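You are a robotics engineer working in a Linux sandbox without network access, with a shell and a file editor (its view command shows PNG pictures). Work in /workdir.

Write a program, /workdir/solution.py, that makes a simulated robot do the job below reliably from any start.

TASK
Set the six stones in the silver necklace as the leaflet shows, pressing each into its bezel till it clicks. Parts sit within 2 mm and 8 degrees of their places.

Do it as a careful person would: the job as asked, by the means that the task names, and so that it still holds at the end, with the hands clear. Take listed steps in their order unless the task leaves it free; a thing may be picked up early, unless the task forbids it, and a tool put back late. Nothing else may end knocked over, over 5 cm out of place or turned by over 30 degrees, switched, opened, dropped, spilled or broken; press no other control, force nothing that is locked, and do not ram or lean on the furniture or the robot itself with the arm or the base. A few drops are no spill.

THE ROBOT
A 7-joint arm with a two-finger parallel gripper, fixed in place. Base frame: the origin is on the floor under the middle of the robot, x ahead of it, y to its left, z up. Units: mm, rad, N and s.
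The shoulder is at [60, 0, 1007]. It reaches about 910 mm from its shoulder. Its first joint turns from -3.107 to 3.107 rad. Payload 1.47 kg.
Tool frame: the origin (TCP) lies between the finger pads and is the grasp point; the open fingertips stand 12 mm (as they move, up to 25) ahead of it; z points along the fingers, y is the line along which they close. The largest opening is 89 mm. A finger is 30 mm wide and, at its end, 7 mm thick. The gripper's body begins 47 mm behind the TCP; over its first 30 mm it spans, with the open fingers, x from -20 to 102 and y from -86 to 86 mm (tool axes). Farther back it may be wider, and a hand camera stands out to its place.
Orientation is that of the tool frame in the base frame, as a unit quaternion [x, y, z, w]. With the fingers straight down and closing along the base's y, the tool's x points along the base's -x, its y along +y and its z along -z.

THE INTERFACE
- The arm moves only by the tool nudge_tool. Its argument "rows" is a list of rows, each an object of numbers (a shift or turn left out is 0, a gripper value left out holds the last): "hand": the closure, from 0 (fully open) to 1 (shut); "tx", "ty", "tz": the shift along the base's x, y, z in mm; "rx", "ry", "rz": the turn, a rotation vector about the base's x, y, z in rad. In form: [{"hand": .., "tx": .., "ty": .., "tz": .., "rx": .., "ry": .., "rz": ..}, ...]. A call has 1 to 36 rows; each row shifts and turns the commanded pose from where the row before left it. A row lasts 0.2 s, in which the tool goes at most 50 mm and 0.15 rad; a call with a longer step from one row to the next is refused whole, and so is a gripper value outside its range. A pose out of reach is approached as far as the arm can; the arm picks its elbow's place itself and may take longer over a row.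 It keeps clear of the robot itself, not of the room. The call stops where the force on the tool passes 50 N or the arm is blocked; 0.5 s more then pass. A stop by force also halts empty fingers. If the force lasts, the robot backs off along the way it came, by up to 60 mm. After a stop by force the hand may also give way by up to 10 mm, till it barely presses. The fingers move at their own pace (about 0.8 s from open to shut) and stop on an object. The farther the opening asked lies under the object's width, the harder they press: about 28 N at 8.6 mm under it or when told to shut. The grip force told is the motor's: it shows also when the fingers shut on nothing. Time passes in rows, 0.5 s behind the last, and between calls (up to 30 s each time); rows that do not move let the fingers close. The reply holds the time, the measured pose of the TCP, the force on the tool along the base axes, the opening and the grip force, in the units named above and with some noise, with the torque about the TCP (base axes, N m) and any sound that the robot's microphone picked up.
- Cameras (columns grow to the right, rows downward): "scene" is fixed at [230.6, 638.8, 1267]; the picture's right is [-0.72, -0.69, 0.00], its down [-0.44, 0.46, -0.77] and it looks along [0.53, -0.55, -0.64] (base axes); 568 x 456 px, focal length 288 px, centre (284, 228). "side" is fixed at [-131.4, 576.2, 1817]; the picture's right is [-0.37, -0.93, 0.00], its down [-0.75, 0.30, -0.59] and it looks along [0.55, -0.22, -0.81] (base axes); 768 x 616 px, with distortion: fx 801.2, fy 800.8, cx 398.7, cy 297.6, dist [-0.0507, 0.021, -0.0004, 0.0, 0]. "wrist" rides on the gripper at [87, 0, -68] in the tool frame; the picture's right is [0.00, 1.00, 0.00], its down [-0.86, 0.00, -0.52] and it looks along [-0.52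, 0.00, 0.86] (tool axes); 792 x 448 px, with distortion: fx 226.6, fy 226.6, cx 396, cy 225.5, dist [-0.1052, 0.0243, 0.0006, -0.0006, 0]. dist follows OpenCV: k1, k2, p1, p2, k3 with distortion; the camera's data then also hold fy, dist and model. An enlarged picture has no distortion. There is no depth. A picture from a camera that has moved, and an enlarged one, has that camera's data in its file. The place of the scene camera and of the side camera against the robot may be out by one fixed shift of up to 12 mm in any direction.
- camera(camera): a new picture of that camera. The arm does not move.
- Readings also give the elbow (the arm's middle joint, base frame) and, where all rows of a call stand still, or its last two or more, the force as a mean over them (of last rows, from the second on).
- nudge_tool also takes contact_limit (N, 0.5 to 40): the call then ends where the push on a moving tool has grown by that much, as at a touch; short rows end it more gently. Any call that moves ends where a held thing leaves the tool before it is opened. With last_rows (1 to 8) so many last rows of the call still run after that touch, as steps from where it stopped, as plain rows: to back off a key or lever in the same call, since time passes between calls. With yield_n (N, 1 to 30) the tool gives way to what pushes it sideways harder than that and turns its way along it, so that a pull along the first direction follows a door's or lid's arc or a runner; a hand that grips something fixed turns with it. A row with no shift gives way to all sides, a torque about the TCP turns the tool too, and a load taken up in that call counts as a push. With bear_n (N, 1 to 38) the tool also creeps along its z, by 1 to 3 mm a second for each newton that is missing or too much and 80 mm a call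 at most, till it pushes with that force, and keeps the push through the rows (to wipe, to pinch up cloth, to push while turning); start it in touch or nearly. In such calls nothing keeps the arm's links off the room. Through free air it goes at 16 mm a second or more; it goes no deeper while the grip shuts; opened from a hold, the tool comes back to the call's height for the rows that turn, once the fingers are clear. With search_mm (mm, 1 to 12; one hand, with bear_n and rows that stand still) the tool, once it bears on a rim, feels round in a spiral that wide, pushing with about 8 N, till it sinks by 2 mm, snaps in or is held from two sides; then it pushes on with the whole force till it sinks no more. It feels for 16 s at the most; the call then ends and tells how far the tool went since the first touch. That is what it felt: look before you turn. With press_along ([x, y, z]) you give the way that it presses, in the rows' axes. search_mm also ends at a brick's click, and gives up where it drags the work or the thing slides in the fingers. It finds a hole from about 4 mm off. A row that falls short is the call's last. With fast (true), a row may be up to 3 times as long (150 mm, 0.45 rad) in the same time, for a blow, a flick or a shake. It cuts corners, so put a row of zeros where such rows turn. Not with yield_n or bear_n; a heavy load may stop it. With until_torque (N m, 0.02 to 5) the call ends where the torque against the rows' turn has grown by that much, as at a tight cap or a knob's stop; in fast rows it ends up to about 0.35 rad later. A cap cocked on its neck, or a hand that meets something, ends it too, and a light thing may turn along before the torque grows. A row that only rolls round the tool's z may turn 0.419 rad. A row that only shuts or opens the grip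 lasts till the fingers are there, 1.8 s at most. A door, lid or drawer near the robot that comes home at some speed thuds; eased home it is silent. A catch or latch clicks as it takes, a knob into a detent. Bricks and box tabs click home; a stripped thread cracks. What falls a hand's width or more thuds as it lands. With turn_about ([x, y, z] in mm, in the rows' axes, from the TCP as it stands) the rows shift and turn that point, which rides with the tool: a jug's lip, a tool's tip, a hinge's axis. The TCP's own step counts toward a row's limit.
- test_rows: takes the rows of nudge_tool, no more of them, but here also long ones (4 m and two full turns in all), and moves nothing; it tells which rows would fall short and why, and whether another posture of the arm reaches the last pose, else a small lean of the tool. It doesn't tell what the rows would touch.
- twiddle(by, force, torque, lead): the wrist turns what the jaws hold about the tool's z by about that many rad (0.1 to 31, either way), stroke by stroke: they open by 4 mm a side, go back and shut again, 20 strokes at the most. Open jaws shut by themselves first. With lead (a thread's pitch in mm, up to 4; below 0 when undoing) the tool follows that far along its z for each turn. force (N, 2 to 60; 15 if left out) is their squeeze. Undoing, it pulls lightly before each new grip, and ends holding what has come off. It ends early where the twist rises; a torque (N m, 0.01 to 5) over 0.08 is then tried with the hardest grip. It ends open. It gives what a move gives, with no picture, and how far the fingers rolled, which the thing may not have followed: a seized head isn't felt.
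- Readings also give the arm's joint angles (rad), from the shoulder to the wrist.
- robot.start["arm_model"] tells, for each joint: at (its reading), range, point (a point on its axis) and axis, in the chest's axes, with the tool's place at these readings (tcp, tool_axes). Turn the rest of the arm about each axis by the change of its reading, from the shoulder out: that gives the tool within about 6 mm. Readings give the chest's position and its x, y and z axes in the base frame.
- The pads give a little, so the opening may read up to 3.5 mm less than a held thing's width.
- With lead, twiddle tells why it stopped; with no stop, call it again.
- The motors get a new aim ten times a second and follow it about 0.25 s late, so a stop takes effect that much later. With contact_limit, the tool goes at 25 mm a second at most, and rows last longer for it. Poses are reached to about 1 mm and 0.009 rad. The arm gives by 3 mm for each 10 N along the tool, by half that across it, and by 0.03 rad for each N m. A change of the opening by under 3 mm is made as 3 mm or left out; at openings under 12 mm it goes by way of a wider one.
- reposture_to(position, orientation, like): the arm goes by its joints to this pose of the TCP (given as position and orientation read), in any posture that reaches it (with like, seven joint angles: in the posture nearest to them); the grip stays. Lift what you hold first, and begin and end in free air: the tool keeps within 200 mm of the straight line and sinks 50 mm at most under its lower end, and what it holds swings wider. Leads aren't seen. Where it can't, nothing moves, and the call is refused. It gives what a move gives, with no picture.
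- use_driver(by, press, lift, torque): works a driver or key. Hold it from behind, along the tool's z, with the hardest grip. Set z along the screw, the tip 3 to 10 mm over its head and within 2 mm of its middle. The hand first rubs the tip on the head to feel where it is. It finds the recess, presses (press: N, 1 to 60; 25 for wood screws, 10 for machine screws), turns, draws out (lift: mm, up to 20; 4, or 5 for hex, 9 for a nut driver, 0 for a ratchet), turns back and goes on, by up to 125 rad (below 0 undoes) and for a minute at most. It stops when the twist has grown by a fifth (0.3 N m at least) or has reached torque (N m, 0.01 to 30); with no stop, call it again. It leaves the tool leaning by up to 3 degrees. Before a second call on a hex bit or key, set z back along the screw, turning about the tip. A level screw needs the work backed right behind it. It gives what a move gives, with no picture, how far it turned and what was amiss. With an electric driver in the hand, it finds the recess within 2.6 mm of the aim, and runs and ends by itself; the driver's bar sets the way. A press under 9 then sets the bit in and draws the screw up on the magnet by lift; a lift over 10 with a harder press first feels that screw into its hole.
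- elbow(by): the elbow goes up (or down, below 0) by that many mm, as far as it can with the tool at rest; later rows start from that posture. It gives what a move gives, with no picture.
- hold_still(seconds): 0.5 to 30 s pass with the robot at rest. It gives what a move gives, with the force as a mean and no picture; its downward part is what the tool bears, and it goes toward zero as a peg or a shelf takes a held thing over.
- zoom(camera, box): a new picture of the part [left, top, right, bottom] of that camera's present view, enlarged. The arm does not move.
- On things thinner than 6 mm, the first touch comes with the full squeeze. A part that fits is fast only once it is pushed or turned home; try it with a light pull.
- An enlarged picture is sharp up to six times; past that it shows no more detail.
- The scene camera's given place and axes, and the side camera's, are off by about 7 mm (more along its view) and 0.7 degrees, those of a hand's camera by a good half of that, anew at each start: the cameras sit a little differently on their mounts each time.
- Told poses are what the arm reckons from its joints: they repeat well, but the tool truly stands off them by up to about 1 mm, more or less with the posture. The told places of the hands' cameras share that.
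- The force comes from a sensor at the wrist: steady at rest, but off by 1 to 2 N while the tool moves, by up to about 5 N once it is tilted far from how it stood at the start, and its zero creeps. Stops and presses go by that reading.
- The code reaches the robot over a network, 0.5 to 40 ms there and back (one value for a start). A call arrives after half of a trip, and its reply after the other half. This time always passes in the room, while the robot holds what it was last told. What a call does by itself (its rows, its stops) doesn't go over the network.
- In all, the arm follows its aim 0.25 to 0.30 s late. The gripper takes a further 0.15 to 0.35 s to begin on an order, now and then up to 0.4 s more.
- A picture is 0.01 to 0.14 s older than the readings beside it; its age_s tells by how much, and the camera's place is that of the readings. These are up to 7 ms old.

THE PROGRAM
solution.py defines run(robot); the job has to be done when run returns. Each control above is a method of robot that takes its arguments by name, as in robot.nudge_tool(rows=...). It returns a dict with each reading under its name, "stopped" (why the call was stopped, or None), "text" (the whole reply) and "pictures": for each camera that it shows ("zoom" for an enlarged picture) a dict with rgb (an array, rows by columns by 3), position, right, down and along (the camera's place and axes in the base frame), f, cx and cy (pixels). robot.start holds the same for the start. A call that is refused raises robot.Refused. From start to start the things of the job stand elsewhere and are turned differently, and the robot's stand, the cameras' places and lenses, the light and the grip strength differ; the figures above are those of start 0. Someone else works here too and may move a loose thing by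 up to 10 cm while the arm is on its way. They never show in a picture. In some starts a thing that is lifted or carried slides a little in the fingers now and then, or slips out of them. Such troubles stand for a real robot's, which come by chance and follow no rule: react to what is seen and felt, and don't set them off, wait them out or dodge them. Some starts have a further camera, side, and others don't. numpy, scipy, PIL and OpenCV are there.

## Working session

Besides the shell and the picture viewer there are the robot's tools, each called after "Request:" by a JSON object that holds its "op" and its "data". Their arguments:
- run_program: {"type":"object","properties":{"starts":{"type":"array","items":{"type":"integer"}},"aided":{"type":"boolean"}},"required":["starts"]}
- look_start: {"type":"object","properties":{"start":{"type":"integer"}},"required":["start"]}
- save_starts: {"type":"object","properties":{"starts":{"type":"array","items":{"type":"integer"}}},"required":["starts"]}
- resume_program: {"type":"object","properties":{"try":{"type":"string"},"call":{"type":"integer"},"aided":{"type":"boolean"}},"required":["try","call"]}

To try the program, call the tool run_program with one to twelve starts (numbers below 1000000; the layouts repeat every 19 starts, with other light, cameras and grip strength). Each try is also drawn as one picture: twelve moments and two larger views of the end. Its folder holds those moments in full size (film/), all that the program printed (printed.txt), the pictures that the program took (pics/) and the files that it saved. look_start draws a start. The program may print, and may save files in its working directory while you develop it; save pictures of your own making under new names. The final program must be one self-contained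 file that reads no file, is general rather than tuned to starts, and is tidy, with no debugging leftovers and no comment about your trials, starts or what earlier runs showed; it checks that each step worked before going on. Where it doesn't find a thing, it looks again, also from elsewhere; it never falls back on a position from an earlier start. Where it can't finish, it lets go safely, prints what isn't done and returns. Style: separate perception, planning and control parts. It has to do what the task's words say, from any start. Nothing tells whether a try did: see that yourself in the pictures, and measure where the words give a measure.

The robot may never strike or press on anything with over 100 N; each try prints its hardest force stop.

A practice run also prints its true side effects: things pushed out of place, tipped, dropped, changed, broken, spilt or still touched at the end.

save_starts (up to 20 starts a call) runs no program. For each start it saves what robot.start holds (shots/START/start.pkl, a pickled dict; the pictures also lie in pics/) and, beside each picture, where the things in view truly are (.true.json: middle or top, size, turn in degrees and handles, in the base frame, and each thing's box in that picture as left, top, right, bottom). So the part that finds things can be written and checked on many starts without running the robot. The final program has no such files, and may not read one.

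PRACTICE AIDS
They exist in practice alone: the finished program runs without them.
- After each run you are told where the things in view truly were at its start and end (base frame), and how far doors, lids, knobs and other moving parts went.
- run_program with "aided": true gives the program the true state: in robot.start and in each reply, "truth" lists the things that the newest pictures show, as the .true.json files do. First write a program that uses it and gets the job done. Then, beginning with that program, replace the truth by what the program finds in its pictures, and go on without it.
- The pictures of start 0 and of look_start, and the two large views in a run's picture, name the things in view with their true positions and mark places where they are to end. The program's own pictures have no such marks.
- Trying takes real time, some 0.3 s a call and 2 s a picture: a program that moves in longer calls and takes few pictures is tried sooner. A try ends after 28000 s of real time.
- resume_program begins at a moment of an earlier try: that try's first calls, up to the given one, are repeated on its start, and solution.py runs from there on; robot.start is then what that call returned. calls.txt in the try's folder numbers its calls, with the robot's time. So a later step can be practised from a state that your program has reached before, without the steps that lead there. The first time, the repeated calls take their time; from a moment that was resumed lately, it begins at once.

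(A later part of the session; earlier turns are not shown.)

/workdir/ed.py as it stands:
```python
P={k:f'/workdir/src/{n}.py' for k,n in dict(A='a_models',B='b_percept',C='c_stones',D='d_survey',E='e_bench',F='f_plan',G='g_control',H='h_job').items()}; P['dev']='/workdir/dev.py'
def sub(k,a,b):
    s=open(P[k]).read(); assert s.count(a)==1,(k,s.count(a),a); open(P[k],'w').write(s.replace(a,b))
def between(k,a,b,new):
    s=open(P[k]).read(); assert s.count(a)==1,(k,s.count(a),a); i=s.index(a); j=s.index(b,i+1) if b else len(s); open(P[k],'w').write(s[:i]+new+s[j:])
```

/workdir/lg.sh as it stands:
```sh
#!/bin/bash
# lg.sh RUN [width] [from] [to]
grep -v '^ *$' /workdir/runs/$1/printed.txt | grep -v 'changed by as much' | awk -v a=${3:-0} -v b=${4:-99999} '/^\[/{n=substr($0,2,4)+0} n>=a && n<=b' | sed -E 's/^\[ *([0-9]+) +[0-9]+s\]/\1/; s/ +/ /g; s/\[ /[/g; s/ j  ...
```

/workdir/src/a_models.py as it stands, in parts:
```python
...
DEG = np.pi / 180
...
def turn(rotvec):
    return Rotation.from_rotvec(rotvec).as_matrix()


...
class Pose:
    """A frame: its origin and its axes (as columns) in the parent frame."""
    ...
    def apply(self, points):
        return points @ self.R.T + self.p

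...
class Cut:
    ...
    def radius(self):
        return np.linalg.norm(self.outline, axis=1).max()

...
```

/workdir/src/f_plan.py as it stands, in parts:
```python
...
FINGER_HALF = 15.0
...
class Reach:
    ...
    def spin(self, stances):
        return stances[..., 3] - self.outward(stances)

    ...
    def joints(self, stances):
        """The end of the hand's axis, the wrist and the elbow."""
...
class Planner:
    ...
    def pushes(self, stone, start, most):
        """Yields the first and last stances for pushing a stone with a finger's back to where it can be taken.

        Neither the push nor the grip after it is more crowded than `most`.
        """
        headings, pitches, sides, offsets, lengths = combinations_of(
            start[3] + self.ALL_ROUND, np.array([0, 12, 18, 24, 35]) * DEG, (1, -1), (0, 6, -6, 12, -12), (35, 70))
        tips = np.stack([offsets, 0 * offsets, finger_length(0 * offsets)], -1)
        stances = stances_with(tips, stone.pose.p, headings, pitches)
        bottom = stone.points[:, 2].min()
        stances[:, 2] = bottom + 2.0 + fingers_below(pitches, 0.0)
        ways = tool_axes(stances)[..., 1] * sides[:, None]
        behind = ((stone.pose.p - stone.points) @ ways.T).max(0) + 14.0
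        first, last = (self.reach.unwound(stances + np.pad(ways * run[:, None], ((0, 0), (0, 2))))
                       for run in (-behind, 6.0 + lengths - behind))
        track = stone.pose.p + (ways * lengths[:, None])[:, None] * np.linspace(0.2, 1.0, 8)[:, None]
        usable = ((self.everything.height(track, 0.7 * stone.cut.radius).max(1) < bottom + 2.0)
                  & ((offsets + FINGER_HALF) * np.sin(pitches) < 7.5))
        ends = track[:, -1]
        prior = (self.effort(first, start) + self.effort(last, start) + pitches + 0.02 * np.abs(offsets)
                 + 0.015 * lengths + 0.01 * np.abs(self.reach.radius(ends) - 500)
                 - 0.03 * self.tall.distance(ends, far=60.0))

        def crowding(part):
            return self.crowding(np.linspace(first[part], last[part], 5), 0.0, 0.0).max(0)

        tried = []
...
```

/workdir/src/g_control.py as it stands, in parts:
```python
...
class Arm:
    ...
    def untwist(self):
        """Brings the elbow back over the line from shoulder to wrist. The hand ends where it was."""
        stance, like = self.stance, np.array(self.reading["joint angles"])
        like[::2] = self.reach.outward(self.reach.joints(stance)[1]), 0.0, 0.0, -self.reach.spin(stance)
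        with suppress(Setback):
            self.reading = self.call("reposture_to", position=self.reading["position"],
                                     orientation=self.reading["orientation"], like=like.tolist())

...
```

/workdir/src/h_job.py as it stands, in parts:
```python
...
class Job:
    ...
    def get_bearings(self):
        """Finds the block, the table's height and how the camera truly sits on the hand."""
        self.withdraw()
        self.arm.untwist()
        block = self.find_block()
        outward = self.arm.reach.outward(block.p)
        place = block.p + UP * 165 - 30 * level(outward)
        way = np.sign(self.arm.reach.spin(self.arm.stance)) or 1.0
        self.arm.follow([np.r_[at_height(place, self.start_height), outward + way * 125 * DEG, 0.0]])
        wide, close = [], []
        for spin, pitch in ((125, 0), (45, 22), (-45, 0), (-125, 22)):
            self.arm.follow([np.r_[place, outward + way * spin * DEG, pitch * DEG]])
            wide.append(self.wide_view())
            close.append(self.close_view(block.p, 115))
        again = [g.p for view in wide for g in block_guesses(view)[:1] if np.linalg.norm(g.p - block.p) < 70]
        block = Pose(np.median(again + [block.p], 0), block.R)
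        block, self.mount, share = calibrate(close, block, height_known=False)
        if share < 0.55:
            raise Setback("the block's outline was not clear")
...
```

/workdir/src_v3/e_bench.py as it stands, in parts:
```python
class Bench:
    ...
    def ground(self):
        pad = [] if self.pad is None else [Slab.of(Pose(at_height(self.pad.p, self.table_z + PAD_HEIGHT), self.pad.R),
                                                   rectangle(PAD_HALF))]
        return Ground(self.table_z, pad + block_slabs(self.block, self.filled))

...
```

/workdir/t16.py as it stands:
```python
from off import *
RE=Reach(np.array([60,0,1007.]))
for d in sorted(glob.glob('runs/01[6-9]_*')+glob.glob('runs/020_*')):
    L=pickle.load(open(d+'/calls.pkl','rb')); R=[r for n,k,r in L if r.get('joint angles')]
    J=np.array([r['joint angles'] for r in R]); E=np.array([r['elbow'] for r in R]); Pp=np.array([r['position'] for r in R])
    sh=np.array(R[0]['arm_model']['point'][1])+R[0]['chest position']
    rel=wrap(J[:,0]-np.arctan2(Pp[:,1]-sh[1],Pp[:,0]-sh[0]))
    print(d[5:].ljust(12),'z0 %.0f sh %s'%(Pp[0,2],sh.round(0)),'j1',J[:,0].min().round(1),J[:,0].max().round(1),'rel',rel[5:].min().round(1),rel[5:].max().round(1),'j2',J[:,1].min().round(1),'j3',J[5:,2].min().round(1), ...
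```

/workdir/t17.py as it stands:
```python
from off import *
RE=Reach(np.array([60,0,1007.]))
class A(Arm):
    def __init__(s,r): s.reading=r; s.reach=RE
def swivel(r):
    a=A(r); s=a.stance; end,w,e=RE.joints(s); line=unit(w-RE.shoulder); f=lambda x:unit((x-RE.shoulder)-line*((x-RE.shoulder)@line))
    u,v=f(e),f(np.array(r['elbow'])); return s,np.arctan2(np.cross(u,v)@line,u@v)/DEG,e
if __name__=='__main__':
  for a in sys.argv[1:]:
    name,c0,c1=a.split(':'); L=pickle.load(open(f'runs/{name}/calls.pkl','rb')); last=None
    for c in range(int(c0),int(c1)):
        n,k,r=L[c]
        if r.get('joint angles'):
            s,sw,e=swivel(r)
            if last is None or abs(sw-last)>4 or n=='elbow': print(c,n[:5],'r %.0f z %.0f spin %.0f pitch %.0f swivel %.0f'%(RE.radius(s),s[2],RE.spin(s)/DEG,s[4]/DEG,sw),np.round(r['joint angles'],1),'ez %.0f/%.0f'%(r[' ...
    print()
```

Request:
{"op": "run_program", "data": {"starts": [6,25,1004,1011,1013,1016,1017,1008], "aided": true}}

```text
start 6: the program ran to its end; ended at 640 s after 390 calls; force stops 1, the hardest at 50 N; side effects: none; picture: runs/023_start6/film.png
truly, at the start (base frame, mm): setting block middle [554.0, 47.0, 744.0], turned 25.0 degrees; blue oval stone middle [603.0, -235.0, 736.0], turned 175.0 degrees; red teardrop stone middle [608.0, -120.0, 736.0], turned 12.0 degrees; green square stone middle [596.0, -172.0, 736.0], turned 52.0 degrees; yellow round stone middle [475.0, -174.0, 746.0], turned -24.0 degrees; green square stone middle [435.0, -270.0, 739.0], turned 165.0 degrees; yellow round stone middle [473.0, -98.0, 736.0], turned -153.0 degrees; polish bottle middle [420.0, -291.0, 769.0], turned -90.0 degrees; rouge stick middle [490.0, -291.0, 762.0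], turned -90.0 degrees; stone pad middle [482.0, -171.0, 735.0], turned -89.0 degrees; dusting brush middle [560.0, -291.0, 773.0], turned -90.0 degrees; care kit tray middle [489.0, -428.0, 744.0], turned -90.0 degrees
truly, at the end (base frame, mm): setting block middle [554.0, 47.0, 744.0], turned 25.0 degrees; blue oval stone middle [561.0, 33.0, 760.0], turned -155.0 degrees; red teardrop stone middle [577.0, -1.0, 760.0], turned 25.0 degrees; green square stone middle [524.0, 25.0, 760.0], turned 26.0 degrees; yellow round stone middle [606.0, 84.0, 760.0], turned 6.0 degrees; green square stone middle [591.0, 56.0, 760.0], turned 115.0 degrees; yellow round stone middle [494.0, 31.0, 760.0], turned -155.0 degrees; necklace leaflet middle [815.0, -73.0, 863.0], turned -89.0 degrees; pink flannel middle [609.0, 277.0, 749.0], its own corners [[602.0, 258.0, 731.0], [640.0, 188.0, 731.0], [664.0, 230.0, 749.0], [531.0, 338.0, 731.0]], 23% lying open; stone pad middle [482.0, -171.0, 735.0], turned -89.0 degrees; yellow duster middle [370.0, 262.0, 742.0], its own corners [[471.0, 308.0, 739.0], [443.0, 241.0, 737.0], [286.0, 193.0, 731.0], [272.0, 329.0, 731.0]], 40% lying open

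start 25: the program ran to its end; ended at 688 s after 418 calls; force stops 0; side effects: none; picture: runs/023_start25/film.png
truly, at the start (base frame, mm): setting block middle [554.0, 47.0, 744.0], turned 25.0 degrees; blue oval stone middle [603.0, -235.0, 736.0], turned 175.0 degrees; red teardrop stone middle [608.0, -120.0, 736.0], turned 12.0 degrees; green square stone middle [596.0, -172.0, 736.0], turned 52.0 degrees; yellow round stone middle [475.0, -174.0, 746.0], turned -24.0 degrees; green square stone middle [435.0, -270.0, 739.0], turned 165.0 degrees; yellow round stone middle [473.0, -98.0, 736.0], turned -153.0 degrees; stone pad middle [482.0, -171.0, 735.0], turned -89.0 degrees; dusting brush middle [560.0, -291.0, 773.0], turned -90.0 degrees; rouge stick middle [490.0, -291.0, 762.0], turned -90.0 degrees; polish bottle middle [420.0, -291.0, 769.0], turned -90.0 degrees; necklace leaflet middle [815.0, -73.0, 863.0], turned -89.0 degrees; care kit tray middle [489.0, -428.0, 744.0], turned -90.0 degrees
truly, at the end (base frame, mm): setting block middle [554.0, 47.0, 744.0], turned 25.0 degrees; blue oval stone middle [561.0, 33.0, 760.0], turned -155.0 degrees; red teardrop stone middle [577.0, -1.0, 760.0], turned 25.0 degrees; green square stone middle [524.0, 25.0, 760.0], turned 26.0 degrees; yellow round stone middle [606.0, 84.0, 760.0], turned 0.0 degrees; green square stone middle [591.0, 56.0, 760.0], turned 115.0 degrees; yellow round stone middle [494.0, 31.0, 760.0], turned -139.0 degrees; pink flannel middle [609.0, 277.0, 749.0], its own corners [[602.0, 258.0, 731.0], [640.0, 188.0, 731.0], [664.0, 230.0, 749.0], [531.0, 338.0, 731.0]], 23% lying open; necklace leaflet middle [815.0, -73.0, 863.0], turned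 -89.0 degrees; stone pad middle [482.0, -171.0, 735.0], turned -89.0 degrees; yellow duster middle [370.0, 262.0, 742.0], its own corners [[471.0, 308.0, 739.0], [443.0, 241.0, 737.0], [286.0, 193.0, 731.0], [272.0, 329.0, 731.0]], 40% lying open; dusting brush middle [560.0, -291.0, 773.0], turned -90.0 degrees

start 1004: the program ran to its end; ended at 624 s after 419 calls; force stops 0; side effects: none; picture: runs/023_start1004/film.png
truly, at the start (base frame, mm): setting block middle [466.0, -55.0, 744.0], turned -94.0 degrees; blue oval stone middle [563.0, -205.0, 741.0], turned 11.0 degrees; red teardrop stone middle [548.0, -295.0, 746.0], turned -110.0 degrees; green square stone middle [576.0, -332.0, 742.0], turned -1.0 degrees; yellow round stone middle [604.0, -193.0, 736.0], turned 87.0 degrees; green square stone middle [535.0, -250.0, 746.0], turned -169.0 degrees; yellow round stone middle [424.0, -177.0, 736.0], turned -143.0 degrees; polish bottle middle [420.0, -391.0, 769.0], turned -90.0 degrees; rouge stick middle [490.0, -391.0, 762.0], turned -90.0 degrees; stone pad middle [501.0, -274.0, 735.0], turned -86.0 degrees; dusting brush middle [560.0, -391.0, 773.0], turned -90.0 degrees; care kit tray middle [489.0, -528.0, 744.0], turned -90.0 degrees
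truly, at the end (base frame, mm): setting block middle [466.0, -55.0, 744.0], turned -94.0 degrees; blue oval stone middle [451.0, -54.0, 760.0], turned -94.0 degrees; red teardrop stone middle [414.0, -51.0, 760.0], turned -94.0 degrees; green square stone middle [461.0, -17.0, 760.0], turned -94.0 degrees; yellow round stone middle [474.0, -117.0, 760.0], turned 119.0 degrees; green square stone middle [457.0, -91.0, 760.0], turned -93.0 degrees; yellow round stone middle [482.0, 6.0, 760.0], turned -159.0 degrees; stone pad middle [501.0, -274.0, 735.0], turned -86.0 degrees; necklace leaflet middle [740.0, -192.0, 863.0], turned -88.0 degrees; rouge stick middle [490.0, -391.0, 762.0], turned -90.0 degrees; polish bottle middle [420.0, -391.0, 769.0], turned -90.0 degrees; dusting brush middle [560.0, -391.0, 773.0], turned -90.0 degrees; yellow duster middle [370.0, 162.0, 742.0], its own corners [[471.0, 208.0, 739.0], [443.0, 141.0, 737.0], [286.0, 93.0, 731.0], [272.0, 229.0, 731.0]], 40% lying open; pink flannel middle [609.0, 177.0, 749.0], its own corners [[602.0, 158.0, 731.0], [640.0, 87.0, 731.0], [664.0, 130.0, 749.0], [532.0, 237.0, 731.0]], 23% lying open

start 1011: the program ran to its end; ended at 628 s after 388 calls; force stops 0; side effects: none; picture: runs/023_start1011/film.png
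truly, at the start (base frame, mm): setting block middle [479.0, 16.0, 744.0], turned -108.0 degrees; blue oval stone middle [601.0, -274.0, 741.0], turned -148.0 degrees; red teardrop stone middle [513.0, -278.0, 740.0], turned 114.0 degrees; green square stone middle [511.0, -178.0, 746.0], turned -136.0 degrees; yellow round stone middle [435.0, -166.0, 746.0], turned 53.0 degrees; green square stone middle [527.0, -230.0, 746.0], turned -1.0 degrees; yellow round stone middle [412.0, -246.0, 736.0], turned 171.0 degrees; yellow duster middle [370.0, 212.0, 742.0], its own corners [[471.0, 258.0, 739.0], [443.0, 191.0, 737.0], [286.0, 143.0, 731.0], [272.0, 279.0, 731.0]], 40% lying open; pink flannel middle [609.0, 227.0, 749.0], its own corners [[602.0, 208.0, 731.0], [640.0, 137.0, 731.0], [664.0, 180.0, 749.0], [532.0, 287.0, 731.0]], 23% lying open; folded teal t-shirt middle [469.0, 497.0, 760.0], turned -89.0 degrees; folded teal t-shirt middle [473.0, 502.0, 740.0], turned -91.0 degrees
truly, at the end (base frame, mm): setting block middle [479.0, 16.0, 744.0], turned -108.0 degrees; blue oval stone middle [464.0, 21.0, 760.0], turned -107.0 degrees; red teardrop stone middle [428.0, 32.0, 760.0], turned -107.0 degrees; green square stone middle [483.0, 53.0, 760.0], turned -108.0 degrees; yellow round stone middle [509.0, 71.0, 760.0], turned 71.0 degrees; green square stone middle [460.0, -17.0, 760.0], turned 72.0 degrees; yellow round stone middle [470.0, -46.0, 760.0], turned -177.0 degrees; stone pad middle [510.0, -213.0, 735.0], turned -90.0 degrees; necklace leaflet middle [802.0, -80.0, 863.0], turned -95.0 degrees; rouge stick middle [490.0, -341.0, 762.0], turned -90.0 degrees; yellow duster middle [370.0, 212.0, 742.0], its own corners [[471.0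, 258.0, 739.0], [443.0, 191.0, 737.0], [286.0, 143.0, 731.0], [272.0, 279.0, 731.0]], 40% lying open; polish bottle middle [420.0, -341.0, 769.0], turned -90.0 degrees; dusting brush middle [560.0, -341.0, 773.0], turned -90.0 degrees; pink flannel middle [609.0, 227.0, 749.0], its own corners [[602.0, 208.0, 731.0], [640.0, 137.0, 731.0], [664.0, 180.0, 749.0], [532.0, 287.0, 731.0]], 23% lying open

start 1013: the program ran to its end; ended at 670 s after 415 calls; force stops 0; side effects: none; picture: runs/023_start1013/film.png
truly, at the start (base frame, mm): setting block middle [554.0, 47.0, 744.0], turned 25.0 degrees; blue oval stone middle [603.0, -235.0, 736.0], turned 175.0 degrees; red teardrop stone middle [608.0, -120.0, 736.0], turned 12.0 degrees; green square stone middle [596.0, -172.0, 736.0], turned 52.0 degrees; yellow round stone middle [475.0, -174.0, 746.0], turned -24.0 degrees; green square stone middle [435.0, -270.0, 739.0], turned 165.0 degrees; yellow round stone middle [473.0, -98.0, 736.0], turned -153.0 degrees; yellow duster middle [370.0, 262.0, 742.0], its own corners [[471.0, 308.0, 739.0], [443.0, 241.0, 737.0], [286.0, 193.0, 731.0], [272.0, 329.0, 731.0]], 40% lying open; pink flannel middle [609.0, 277.0, 749.0], its own corners [[602.0, 258.0, 731.0], [640.0, 188.0, 731.0], [664.0, 230.0, 749.0], [531.0, 338.0, 731.0]], 23% lying open; stone pad middle [482.0, -171.0, 735.0], turned -89.0 degrees
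truly, at the end (base frame, mm): setting block middle [554.0, 47.0, 744.0], turned 25.0 degrees; blue oval stone middle [561.0, 33.0, 760.0], turned -154.0 degrees; red teardrop stone middle [577.0, -1.0, 760.0], turned 25.0 degrees; green square stone middle [524.0, 25.0, 760.0], turned 25.0 degrees; yellow round stone middle [606.0, 84.0, 760.0], turned -15.0 degrees; green square stone middle [591.0, 56.0, 760.0], turned 115.0 degrees; yellow round stone middle [494.0, 31.0, 760.0], turned -150.0 degrees; pink flannel middle [609.0, 277.0, 749.0], its own corners [[602.0, 258.0, 731.0], [640.0, 188.0, 731.0], [664.0, 230.0, 749.0], [531.0, 338.0, 731.0]], 23% lying open; necklace leaflet middle [815.0, -73.0, 863.0], turned -89.0 degrees; stone pad middle [482.0, -171.0, 735.0], turned -89.0 degrees; yellow duster middle [370.0, 262.0, 742.0], its own corners [[471.0, 308.0, 739.0], [443.0, 241.0, 737.0], [286.0, 193.0, 731.0], [272.0, 329.0, 731.0]], 40% lying open; dusting brush middle [560.0, -291.0, 773.0], turned -90.0 degrees

start 1016: the program ran to its end; ended at 590 s after 356 calls; force stops 0; side effects: none; picture: runs/023_start1016/film.png
truly, at the start (base frame, mm): setting block middle [373.0, 513.0, 744.0], turned -43.0 degrees; blue oval stone middle [555.0, 293.0, 736.0], turned 37.0 degrees; red teardrop stone middle [465.0, 332.0, 746.0], turned -127.0 degrees; green square stone middle [514.0, 362.0, 746.0], turned -96.0 degrees; yellow round stone middle [576.0, 427.0, 738.0], turned 149.0 degrees; green square stone middle [487.0, 241.0, 736.0], turned -43.0 degrees; yellow round stone middle [445.0, 381.0, 746.0], turned 149.0 degrees; stone pad middle [494.0, 368.0, 735.0], turned -40.0 degrees; polish bottle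 middle [538.0, 197.0, 769.0], turned -45.0 degrees; rouge stick middle [588.0, 247.0, 762.0], turned -45.0 degrees; dusting brush middle [637.0, 296.0, 773.0], turned -45.0 degrees; care kit tray middle [684.0, 149.0, 744.0], turned -45.0 degrees; necklace leaflet middle [639.0, 662.0, 863.0], turned -47.0 degrees
truly, at the end (base frame, mm): setting block middle [373.0, 513.0, 744.0], turned -43.0 degrees; blue oval stone middle [362.0, 502.0, 760.0], turned -43.0 degrees; red teardrop stone middle [337.0, 475.0, 760.0], turned -43.0 degrees; green square stone middle [341.0, 533.0, 760.0], turned -43.0 degrees; yellow round stone middle [426.0, 480.0, 760.0], turned 52.0 degrees; green square stone middle [395.0, 483.0, 760.0], turned 137.0 degrees; yellow round stone middle [335.0, 564.0, 760.0], turned 152.0 degrees; stone pad middle [494.0, 368.0, 735.0], turned -40.0 degrees; necklace leaflet middle [639.0, 662.0, 863.0], turned -47.0 degrees; dusting brush middle [637.0, 296.0, 773.0], turned -45.0 degrees; rouge stick middle [588.0, 247.0, 762.0], turned -45.0 degrees; polish bottle middle [538.0, 197.0, 769.0], turned -45.0 degrees; pink flannel middle [270.0, 732.0, 749.0], its own corners [[279.0, 714.0, 731.0], [355.0, 691.0, 731.0], [342.0, 738.0, 749.0], [173.0, 720.0, 731.0]], 23% lying open; yellow duster middle [111.0, 553.0, 742.0], its own corners [[151.0, 657.0, 739.0], [179.0, 590.0, 737.0], [101.0, 444.0, 731.0], [-5.0, 531.0, 731.0]], 40% lying open

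start 1017: the program ran to its end; ended at 924 s after 585 calls; force stops 0; side effects: none; picture: runs/023_start1017/film.png
truly, at the start (base frame, mm): setting block middle [442.0, 422.0, 744.0], turned -138.0 degrees; blue oval stone middle [634.0, 222.0, 746.0], turned 6.0 degrees; red teardrop stone middle [526.0, 253.0, 736.0], turned -43.0 degrees; green square stone middle [540.0, 189.0, 746.0], turned -42.0 degrees; yellow round stone middle [661.0, 340.0, 738.0], turned 31.0 degrees; green square stone middle [599.0, 105.0, 736.0], turned 132.0 degrees; yellow round stone middle [622.0, 176.0, 746.0], turned 23.0 degrees; polish bottle middle [644.0, 91.0, 769.0], turned -45.0 degrees; rouge stick middle [694.0, 141.0, 762.0], turned -45.0 degrees
truly, at the end (base frame, mm): setting block middle [442.0, 422.0, 744.0], turned -138.0 degrees; blue oval stone middle [431.0, 434.0, 760.0], turned 41.0 degrees; red teardrop stone middle [406.0, 461.0, 760.0], turned -137.0 degrees; green square stone middle [410.0, 403.0, 760.0], turned -48.0 degrees; yellow round stone middle [496.0, 455.0, 760.0], turned -50.0 degrees; green square stone middle [464.0, 452.0, 760.0], turned 43.0 degrees; yellow round stone middle [404.0, 372.0, 760.0], turned 22.0 degrees; yellow duster middle [218.0, 447.0, 742.0], its own corners [[257.0, 551.0, 739.0], [285.0, 484.0, 737.0], [208.0, 338.0, 731.0], [101.0, 425.0, 731.0]], 40% lying open; necklace leaflet middle [698.0, 481.0, 863.0], turned -48.0 degrees; pink flannel middle [376.0, 626.0, 749.0], its own corners [[385.0, 608.0, 731.0], [461.0, 585.0, 731.0], [449.0, 632.0, 749.0], [279.0, 614.0, 731.0]], 23% lying open; stone pad middle [610.0, 231.0, 735.0], turned -39.0 degrees

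start 1008: the program ran to its end; ended at 791 s after 492 calls; force stops 0; side effects: none; picture: runs/023_start1008/film.png
truly, at the start (base frame, mm): setting block middle [505.0, 352.0, 744.0], turned -44.0 degrees; blue oval stone middle [745.0, 196.0, 743.0], turned 95.0 degrees; red teardrop stone middle [751.0, 282.0, 736.0], turned -146.0 degrees; green square stone middle [661.0, 318.0, 736.0], turned 137.0 degrees; yellow round stone middle [620.0, 276.0, 736.0], turned 73.0 degrees; green square stone middle [566.0, 159.0, 736.0], turned 1.0 degrees; yellow round stone middle [681.0, 124.0, 736.0], turned -39.0 degrees; polish bottle middle [680.0, 56.0, 769.0], turned -45.0 degrees; rouge stick middle [729.0, 105.0, 762.0], turned -45.0 degrees
truly, at the end (base frame, mm): setting block middle [505.0, 352.0, 744.0], turned -44.0 degrees; blue oval stone middle [494.0, 341.0, 760.0], turned 137.0 degrees; red teardrop stone middle [468.0, 314.0, 760.0], turned -43.0 degrees; green square stone middle [526.0, 321.0, 760.0], turned 137.0 degrees; yellow round stone middle [467.0, 403.0, 760.0], turned 47.0 degrees; green square stone middle [473.0, 372.0, 760.0], turned -43.0 degrees; yellow round stone middle [557.0, 318.0, 760.0], turned 91.0 degrees; stone pad middle [668.0, 212.0, 735.0], turned -49.0 degrees; necklace leaflet middle [759.0, 512.0, 863.0], turned -52.0 degrees; dusting brush middle [779.0, 155.0, 773.0], turned -45.0 degrees; rouge stick middle [729.0, 105.0, 762.0], turned -45.0 degrees; polish bottle middle [680.0, 56.0, 769.0], turned -45.0 degrees; pink flannel middle [411.0, 591.0, 749.0], its own corners [[420.0, 573.0, 731.0], [497.0, 550.0, 731.0], [484.0, 597.0, 749.0], [314.0, 579.0, 731.0]], 23%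 lying open; yellow duster middle [253.0, 411.0, 742.0], its own corners [[292.0, 515.0, 739.0], [320.0, 448.0, 737.0], [243.0, 303.0, 731.0], [136.0, 390.0, 731.0]], 40% lying open
```

```bash
cd /workdir && python3 rstat.py 023; ./lg.sh 023_start6 200 | grep -B9 -A6 'passed its limit' | grep -v '^[0-9]* update' | head -40; grep -c untwist runs/023*/printed.txt | tr '\n' ' '; sed -i "s#glob.glob('runs/01\[6-9\]_\*')+glob.glob('runs/020_\*')#glob.glob('runs/'+sys.argv[1]+'_*')#" t16.py; echo; python3 t16.py 023
```

```text
  fit 1017 [  99   n4 blue  ('16', '0.16', '1') 0
before -0.35 -0.11 0.15 after -1.55 -1.31 -1.05 diff 0.8 {'20': 48} {'all': 49, 'search': 26} {'snap': 48}
1 25: green square: the stone is no longer where it was
1 1013: yellow round: the stone is no longer where it was
1 1017: blue oval: a move was cut short (stopped in row 19: the held thing left the tool; the comm
1 1017: red teardrop: the stone is no longer where it was
1 1017: green square: a move was cut short (stopped in row 3: the held thing left the tool; the co
1 1017: green square: a move was cut short (stopped in row 11: the held thing left the tool; the c
turns as planned 26 of 29 (of them flips 7 )
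   25[ 256 gre 87 c5.69/4.5 p12,-40 t35 fall -3.1 -> 90
   1008[ 136 red 179 c2.72/0.0 p-21,62 t96 fall 1.3 -> 180
   1017[ 200 gre 177 c2.23/0.0 p-21,66 t96 fall -0.7 -> 180
211 fit_stone n4 green square [631.31 -179.6 736.15] tilt 0 yaw 44.9 misfit 0.07 lead 9 | truth d=[-0.69 0.4 0.15] tilt 0 yaw -45.0 
211 setting_moves 3 costs [0.05 0.07 0.3 ] 
212 choose cost 0.05/0.0 grip (631.3,-179.6,759.3 spin -73 pitch 0) w 17.9/29.9 held [-0. 0. 23.11] -> (523.5,24.8,783.9 spin -23 pitch 0) tilt 0 fall -4.0 
217 lower short -0.76 off [0.19 -0.3 ] 
219 grasp want 17.9 got 18.0 force 24.5 
222 fit_block n1 d=[0.05 0.72 0. ] dyaw 0.03 share 0.79 
222 hover_over inner left (523.9,25.4,783.1 spin -23 pitch 0) w 18.0 
223 lower short 1.80 off [0.12 -0.26] STOP 
224 ~ nudge_tool heard None stop stopped in row 3: the force on the tool passed its limit at 50 N (the readings are from after the stop); the commanded pose is now
224 feel_for_hole at (523.8,25.1,783.6 spin -23 pitch -0) w 18.0 the force on the tool passed its 
229 lower short -0.25 off [0.6 -0.16] STOP 
230 ~ nudge_tool heard snap stop 
230 bear_down 20 z 790.4 F [-7.7, -1.2, 19.3] 
232 lower short -1.25 off [0.3 0.14] STOP 
233 press inner left HOME=True {} ========= 
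runs/023_start1004/printed.txt:5 runs/023_start1008/printed.txt:8 runs/023_start1011/printed.txt:5 runs/023_start1013/printed.txt:6 runs/023_start1016/printed.txt:5 runs/023_start1017/printed.txt:18 runs/023_start25/printed.txt:7 runs/023_start6/printed.txt:6 
023_start1004 z0 986 sh [  60.    0. 1007.] j1 -1.1 0.3 rel -0.6 0.9 j2 -0.4 j3 -0.9 0.6 elbowz 1184.0
023_start1008 z0 1046 sh [  60.    0. 1007.] j1 -1.7 1.4 rel -1.3 1.1 j2 -0.8 j3 -1.1 1.4 elbowz 1033.0
023_start1011 z0 1019 sh [  60.   -0. 1007.] j1 -0.8 0.7 rel -0.6 0.7 j2 -0.3 j3 -0.8 0.7 elbowz 1167.0
023_start1013 z0 996 sh [  60.    0. 1007.] j1 -0.8 1.6 rel -0.6 1.1 j2 -0.6 j3 -1.3 0.7 elbowz 1058.0
023_start1016 z0 1020 sh [  60.    0. 1007.] j1 0.1 1.9 rel -0.7 1.2 j2 -0.1 j3 -1.0 0.7 elbowz 1111.0
023_start1017 z0 1050 sh [  60.    0. 1007.] j1 -1.7 1.5 rel -1.4 1.0 j2 -0.8 j3 -1.0 1.5 elbowz 1066.0
023_start25  z0 980 sh [  60.   -0. 1007.] j1 -2.2 0.9 rel -0.7 1.1 j2 -0.9 j3 -1.2 0.7 elbowz 1084.0
023_start6   z0 1056 sh [  60.    0. 1007.] j1 -0.8 0.8 rel -0.6 1.1 j2 -0.2 j3 -1.3 0.8 elbowz 1080.0
```

```bash
cd /workdir && grep -l 'passed its limit' runs/0[12]*/printed.txt | tr '\n' ' '; grep -h feel_for_hole runs/0[12]*/printed.txt | sed -E 's/.* w [0-9.]+ //' | sort | uniq -c; python3 - <<'E'
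import pickle
L=pickle.load(open('runs/023_start6/calls.pkl','rb'))
for c in (223,224): print(L[c][1].keys(), L[c][2]['text'][:1100],'\n')
E
./lg.sh 023_start25 200 170 300 | grep -vE '^[0-9]* (update|fit_block|untwist)' | head -40
```

```text
runs/018_start6/printed.txt runs/020_start16/printed.txt runs/023_start6/printed.txt      55  
    116 it sank and bears again, or is h 
      4 stopped in row 4: it sank and bears again, or is held from two sides; the commanded pose is now the measured one <0.0>
      1 the force on the tool passed its 
dict_keys(['rows', 'contact_limit']) time_s: 346.5
position: [524.0, 25.1, 784.9]
orientation: [0.985, -0.172, -0.001, -0.002]
wrist_force: [-0.3, -0.6, 0.4]
torque: [-0.04, 0.02, 0.0]
gripper_width: 18.0
grip_force: 24.4
joint angles: [0.051, 0.29, 0.002, 2.26, 0.007, 0.593, 0.393]
elbow: [193.9, 7.2, 1273.0]
joints allow a turn about the tool's z of: [3.316, -4.189]
chest position: [-0.1, 0.0, 1006.9]
chest axes: [[1.0, 0.0, 0.0], [0.0, 1.0, 0.0], [0.0, 0.0, 1.0]]
stopped in row 8: the force on the tool changed by as much as was asked; the commanded pose now lies on the row's line, as far along as the tool got 

dict_keys(['rows', 'bear_n', 'search_mm', 'press_along']) time_s: 347.6
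position: [523.8, 25.1, 783.6]
orientation: [0.985, -0.172, 0.0, -0.003]
wrist_force: [0.2, -0.5, 0.8]
mean force: [-0.29, -1.27, 3.2]
torque: [-0.01, 0.05, 0.0]
gripper_width: 18.0
grip_force: 24.3
joint angles: [0.051, 0.291, 0.002, 2.264, 0.007, 0.586, 0.391]
elbow: [193.9, 7.2, 1273.0]
joints allow a turn about the tool's z of: [3.316, -4.189]
chest position: [-0.1, 0.0, 1006.9]
chest axes: [[1.0, 0.0, 0.0], [0.0, 1.0, 0.0], [0.0, 0.0, 1.0]]
stops so far: 1, the hardest at 50 N
stopped in row 3: the force on the tool passed its limit at 50 N (the readings are from after the stop); the commanded pose is now the measured one 

181 fit_stone n4 green square [632.75 -179.25 738.11] tilt 89 yaw -2.6 misfit 0.08 lead 9 | truth d=[-0.25 1.75 -0.89] tilt 90 yaw 0.0 
181 turning_moves 10 costs [0.31 0.37 0.39 0.41 0.44] 
182 choose cost 0.31/0.0 grip (632.6,-186.9,759.7 spin -73 pitch 0) w 17.9/29.9 held [-7.69 0. 21.56] -> (631.8,-163.7,754.2 spin -74 pitch 66) tilt 23 fall -1.1 
187 lower short -0.87 off [-0.28 0.54] 
189 grasp want 17.9 got 18.0 force 21.0 
192 lower short -0.38 off [0.13 0.16] STOP 
213 fit_stone n4 green square [633.14 -174.31 735.45] tilt 0 yaw 46.4 misfit 0.08 lead 9 | truth d=[0.14 1.69 -0.55] tilt 0 yaw -43.0 
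213 setting_moves 3 costs [0.05 0.07 0.4 ] 
214 choose cost 0.05/0.0 grip (633.1,-174.3,758.6 spin -72 pitch 0) w 17.9/29.9 held [0. 0. 23.11] -> (523.8,26.2,783.2 spin -23 pitch 0) tilt 0 fall -4.0 
219 lower short 0.04 off [0.36 0.61] 
221 grasp want 17.9 got 18.0 force 22.1 
224 hover_over inner left (523.1,26.5,783.2 spin -23 pitch 0) w 18.0 
225 lower short 2.30 off [0.11 -0.19] STOP 
226 feel_for_hole at (521.2,25.6,783.4 spin -22 pitch 1) w 18.0 it sank and bears again, or is h 
231 lower short -0.05 off [0.14 -0.19] STOP 
232 ~ nudge_tool heard snap stop 
232 bear_down 20 z 790.0 F [-8.6, 0.0, 20.9] 
234 lower short -1.45 off [0.34 0.41] STOP 
235 press inner left HOME=True {} ========= 
255 fit_stone n4 green square [435.15 -267.67 738.35] tilt 87 yaw -9.6 misfit 0.12 lead 9 | truth d=[0.15 2.33 -0.65] tilt 90 yaw 165.0 
255 turning_moves 2 costs [5.69 5.7 ] <4.3>
256 choose cost 5.69/4.5 grip (437.8,-255.6,758.0 spin -68 pitch 12) w 18.1/23.1 held [7.98 0. 21.78] -> (638.3,-163.8,761.3 spin -74 pitch -40) tilt 35 fall -3.1 
260 lower short -1.23 off [0.4 0.81] 
261 stone_is_there NO 
green square: the stone is no longer where it was
281 fit_stone n4 green square [435.15 -267.69 738.06] tilt 89 yaw -15.6 misfit 0.10 lead 9 | truth d=[0.15 2.31 -0.94] tilt 90 yaw 165.0 
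281 turning_moves 6 costs [3.67 3.82 5.2 5.78 5.94] <5.2>
282 choose cost 3.67/2.2 grip (434.5,-253.0,758.0 spin 124 pitch -12) w 19.4/31.4 held [-10.23 0.65 22.57] -> (613.8,-90.1,760.9 spin 99 pitch 55) tilt 27 fall -4.9 
286 lower short -0.09 off [-0.2 -0.11] 
287 lower short 0.20 off [0.7 -0.11] 
289 grasp want 19.4 got 19.7 force 21.2 
292 lower short 1.09 off [0.4 -0.23] STOP 
```

```bash
cd /workdir && cat > t20.py <<'E'
from t17 import *
for d in sorted(glob.glob(f'runs/{sys.argv[1]}_*')):
    L=pickle.load(open(d+'/calls.pkl','rb')); X=[(c,)+swivel(r)[:2]+(r,) for c,(n,k,r) in enumerate(L) if r.get('joint angles') and c>4]
    c,s,sw,r=max(X,key=lambda x:abs(x[2])); print(d[9:],c,'max swivel %.0f r %.0f spin %.0f pitch %.0f'%(sw,RE.radius(s),RE.spin(s)/DEG,s[4]/DEG),np.round(r['joint angles'],1),'90%%: %.0f'%np.percentile([abs(x[2]) for x in X],90),'skipped',sum(abs(x[3]['joint angles'][2])>1.0 for x in X))
E
python3 t20.py 023; ./lg.sh 023_start1017 150 | grep -E 'untwist' | head -20 | tr '\n' ';'
```

```text
start1004 255 max swivel 15 r 536 spin 84 pitch 0 [-0.9  0.6  0.4  2.  -0.3  0.7 -1.2] 90%: 11 skipped 0
start1008 184 max swivel -66 r 621 spin -81 pitch 62 [ 1.4  1.4 -1.1  1.5  0.   0.9  1.8] 90%: 38 skipped 12
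start1011 103 max swivel -22 r 587 spin -80 pitch -0 [ 0.2  0.7 -0.5  1.7  0.5  0.8  1.1] 90%: 16 skipped 0
start1013 156 max swivel -59 r 592 spin -75 pitch 66 [ 0.8  1.3 -1.   1.7 -0.2  0.8  2. ] 90%: 18 skipped 5
start1016 310 max swivel -50 r 564 spin -72 pitch 62 [ 1.9  1.1 -0.9  1.9 -0.4  0.7  2.1] 90%: 25 skipped 1
start1017 16 max swivel 68 r 537 spin 125 pitch 22 [-0.2  1.1  1.5  1.5 -0.7  1.6 -1.8] 90%: 28 skipped 13
start25 192 max swivel -49 r 595 spin -74 pitch 66 [ 0.7  1.2 -0.9  1.7 -0.4  0.8  2.1] 90%: 19 skipped 4
start6 156 max swivel -54 r 593 spin -74 pitch 62 [ 0.8  1.2 -1.   1.7 -0.3  0.7  2. ] 90%: 18 skipped 2
3 untwist reposture_to j3 0.351 z 1049 None ;21 untwist reposture_to j3 0.452 z 933 None ;38 untwist reposture_to j3 -0.087 z 917 None ;50 untwist reposture_to j3 0.049 z 917 None ;69 untwist reposture_to j3 -0.115 z 901 None ;110 untwist reposture_to j3 0.175 z 846 None ;122 untwist reposture_to j3 -0.023 z 877 None ;132 untwist reposture_to j3 0.028 z 858 None ;191 untwist reposture_to j3 -0.611 z 857 None ;231 untwist reposture_to j3 -0.049 z 941 None ;248 untwist reposture_to j3 0.813 z 881 None ;255 untwist reposture_to j3 0.04 z 857 None ;323 untwist reposture_to j3 0.635 z 857 None ;348 untwist reposture_to j3 0.543 z 884 None ;399 untwist reposture_to j3 0.047 z 857 None ;443 untwist reposture_to j3 -0.031 z 902 None ;487 untwist reposture_to j3 0.042 z 857 None ;505 untwist reposture_to j3 -0.545 z 918 None ;
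```

```bash
cd /workdir && python3 - <<'E'
from t17 import *
L=pickle.load(open('runs/023_start1017/calls.pkl','rb'))
for c in (3,21,191,248,323,348,505):
    p=[r for n,k,r in L[:c] if r.get('joint angles')][-1]; s,sw,e=swivel(L[c][2]); print(c,np.round(p['joint angles'],2),np.round(L[c][1]['like'],2),np.round(L[c][2]['joint angles'],2),'r %.0f spin %.0f pitch %.0f sw %.0f'%(RE.radius(s),RE.spin(s)/DEG,s[4]/DEG,sw))
E
python3 t17.py 023_start1017:0:22
```

```text
3 [-1.67 -0.78  1.05  2.02  0.65  1.57  2.37] [-0.19 -0.78  0.    2.02  0.    1.57  2.95] [-0.59 -0.27  0.35  2.06  0.09  1.34  2.87] r 404 spin -169 pitch 0 sw -7
21 [-0.19  1.05  1.46  1.49 -0.67  1.58 -1.76] [ 0.69  1.05  0.    1.49  0.    1.58 -2.18] [ 0.35  0.49  0.45  1.53  0.09  1.4  -2.25] r 538 spin 125 pitch 22 sw 13
191 [ 0.63  0.   -0.61  2.38  0.    0.75  0.7 ] [0.02 0.   0.   2.38 0.   0.75 0.7 ] [ 0.63  0.   -0.61  2.38  0.    0.75  0.7 ] r 421 spin -40 pitch 0 sw -0
248 [-0.88  0.52  0.82  2.08  0.68  1.22 -2.31] [-0.17  0.52  0.    2.08  0.    1.22 -1.54] [-0.88  0.52  0.81  2.08  0.68  1.22 -2.31] r 448 spin 88 pitch 62 sw 21
323 [ 0.07  0.02  0.64  2.37 -0.01  0.76 -2.12] [ 0.7   0.02  0.    2.37  0.    0.76 -2.13] [ 0.07  0.02  0.64  2.37 -0.01  0.76 -2.12] r 423 spin 122 pitch 0 sw 1
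348 [-0.88  1.03  1.23  1.92  0.1   1.09 -1.87] [ 0.09  1.03  0.    1.92  0.    1.09 -1.58] [-0.35  0.56  0.54  1.87  0.74  1.32 -2.31] r 494 spin 91 pitch 62 sw 16
505 [ 1.47  1.   -1.04  1.51 -0.27  1.16  1.82] [0.8  1.   0.   1.51 0.   1.16 1.48] [ 1.17  0.76 -0.55  1.48 -0.71  1.31  2.06] r 602 spin -85 pitch 62 sw -21
0 start r 404 z 1050 spin -169 pitch 0 swivel -51 [-1.7 -0.8  1.1  2.   0.7  1.6  2.4] ez 1234/1304
3 repos r 404 z 1049 spin -169 pitch 0 swivel -7 [-0.6 -0.3  0.4  2.1  0.1  1.3  2.9] ez 1303/1304
6 nudge r 538 z 1050 spin -125 pitch 0 swivel 17 [ 0.1  0.3  0.9  1.5 -0.2  1.4  2.3] ez 1277/1283
10 nudge r 537 z 932 spin -45 pitch 22 swivel 12 [-0.1  0.2  1.   2.1 -0.7  0.8  1.3] ez 1288/1293
13 nudge r 539 z 932 spin 45 pitch -0 swivel 39 [-0.2  0.6  1.3  1.8 -0.6  1.2 -0.4] ez 1235/1277
16 nudge r 537 z 932 spin 125 pitch 22 swivel 68 [-0.2  1.1  1.5  1.5 -0.7  1.6 -1.8] ez 1147/1247
21 repos r 538 z 933 spin 125 pitch 22 swivel 13 [ 0.4  0.5  0.5  1.5  0.1  1.4 -2.3] ez 1243/1247
```

```bash
cd /workdir && cat > t21.py <<'E'
from t17 import *
out=[]
for d in sorted(glob.glob(f'runs/{sys.argv[1]}_*')):
    L=pickle.load(open(d+'/calls.pkl','rb')); M=L[0][2]['arm_model']; ch=np.array(L[0][2]['chest position'])
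    def pts(q):
        T=Pose(np.zeros(3),np.eye(3)); o=[]
        for a,p,ax,x in zip(M['at'],M['point'],M['axis'],q):
            Rr=turn(np.array(ax)*(x-a)); p=np.array(p); o.append(T.apply(p)+ch); T=T@Pose(p-Rr@p,Rr)
        return np.array(o)
    for c,(n,k,r) in enumerate(L):
        if n=='nudge_tool' and r['position'][2]<790 and len(k['rows'])>3:
            s,sw,e=swivel(r)
            if abs(s[4])>30*DEG:
                end,w,el=RE.joints(s); P=pts(r['joint angles']); i=5
                out.append((d[9:],c,round(s[4]/DEG),round(RE.spin(s)/DEG),round(sw),round(end[2]),round(w[2]),round(P[i][2]),round(np.linalg.norm(P[i]-w)),round(P[3][2])))
out.sort(key=lambda o:-o[8]); print('run call pitch spin swivel endz wristz(model,true) dist elbowz'); [print(*o) for o in out[:30:3]]
E
python3 t21.py 023
```

```text
run call pitch spin swivel endz wristz(model,true) dist elbowz
start1017 341 62 91 60 879 931 906 35 1083
start1008 183 62 -81 -66 884 923 900 28 1036
start6 156 62 -74 -54 873 917 900 23 1080
start1016 310 62 -72 -50 881 927 914 19 1111
start1013 263 55 85 -6 908 946 954 14 1154
start25 192 66 -74 -49 854 901 891 14 1084
start1008 443 66 79 38 862 916 910 9 1144
start1017 371 55 -94 -3 899 946 950 9 1189
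start1017 271 66 -97 -6 879 935 940 8 1187
start1008 217 62 -95 -42 881 917 912 7 1039
```

```bash
cd /workdir && python3 - <<'E'
from ed import *
sub('H','''outward + way * 125 * DEG, 0.0]])
''','''outward + way * 125 * DEG, 0.0]])
        self.arm.untwist()
''')
sub('F','''                  & ((offsets + FINGER_HALF) * np.sin(pitches) < 7.5))
''','''                  & ((offsets + FINGER_HALF) * np.sin(pitches) < 7.5) & (bottom < self.ground.table_z + 3.0))
''')
sub('F','''        Neither the push nor the grip after it is more crowded than `most`.
''','''        Neither the push nor the grip after it is more crowded than `most`. A stone on the pad or the
        block is not pushed, since these might slide along.
''')
E
cat src/*.py > /tmp/final.py; python3 -m pyflakes /tmp/final.py; python3 -m pycodestyle --max-line-length=120 /tmp/final.py 2>&1 | head -5; awk 'length>120{print FILENAME":"FNR": "$0}' src/*.py
```

```text
python3.13: No module named pycodestyle
src/d_survey.py:85:         layers += [(top, (foot if top < 25 else waist) & ~passed) for top, passed in zip(self.SLIM_HEIGHTS[1:], self.passed)]
src/e_bench.py:36:         self.sightings = [s for s in kept + spot_stones(views, self.tint, ground, around, radius) if self.is_loose(s.place)]
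src/e_bench.py:40:         on_table, in_wide = (self.grid.read(self.grid.outside(mask), place) for mask in (self.clutter.table, self.clutter.wide))
src/f_plan.py:232:         cost = 0.02 * np.abs(stances[..., 3] - start[..., 3]) + 0.1 * np.maximum(np.abs(self.reach.spin(stances)) - 2.2, 0)
src/f_plan.py:287:             prior = np.where(shown, self.effort(stances, start) + 0.1 * np.abs(offsets) + 0.3 * pitches + hidden, np.inf)
src/f_plan.py:368:         costs = self.effort(stances, start) + self.crowding(raised(stances, 1.0), grip.width, grip.width + self.RELEASE_GAP)
src/f_plan.py:378:         hope = np.min([self.landing(stone.cut, held, axis @ tool_axes(stances), widths, pitch) for pitch in self.PITCHES], 0)
src/f_plan.py:407:         landings = np.array([self.landing(held.cut, held.points, held.pose.R[:, 2], grip.width, p) for p in self.PITCHES])
src/f_plan.py:418:         for cost, i in by_cost(prior, lambda part: self.crowding(raised(stances[part], 1.5), grip.width, grip.width + 12), 40):
src/g_control.py:21:         return Pose(np.array(self.reading["position"], float), Rotation.from_quat(self.reading["orientation"]).as_matrix())
src/g_control.py:27:         return np.r_[pose.p, wound + wrap(heading(pose.R[:, 1]) + np.pi / 2 - wound), np.arctan2(pose.R[2, 0], -pose.R[2, 2])]
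src/h_job.py:190:             if stone is not None and (not stone.doubtful or bench.bezel_under(stone) or count_near(duds, stone.pose.p, 12)):
src/h_job.py:208:             if to_stone is not None and to_release is not None and self.arm.can_follow(np.vstack([to_stone, to_release])):
src/h_job.py:364:             self.bench.sightings.append(Sighting(grip.stone.cut, at_height(below, self.bench.ground.height(below) + STONE_WALL), 1.0))
python3.13: No module named pyflakes
```

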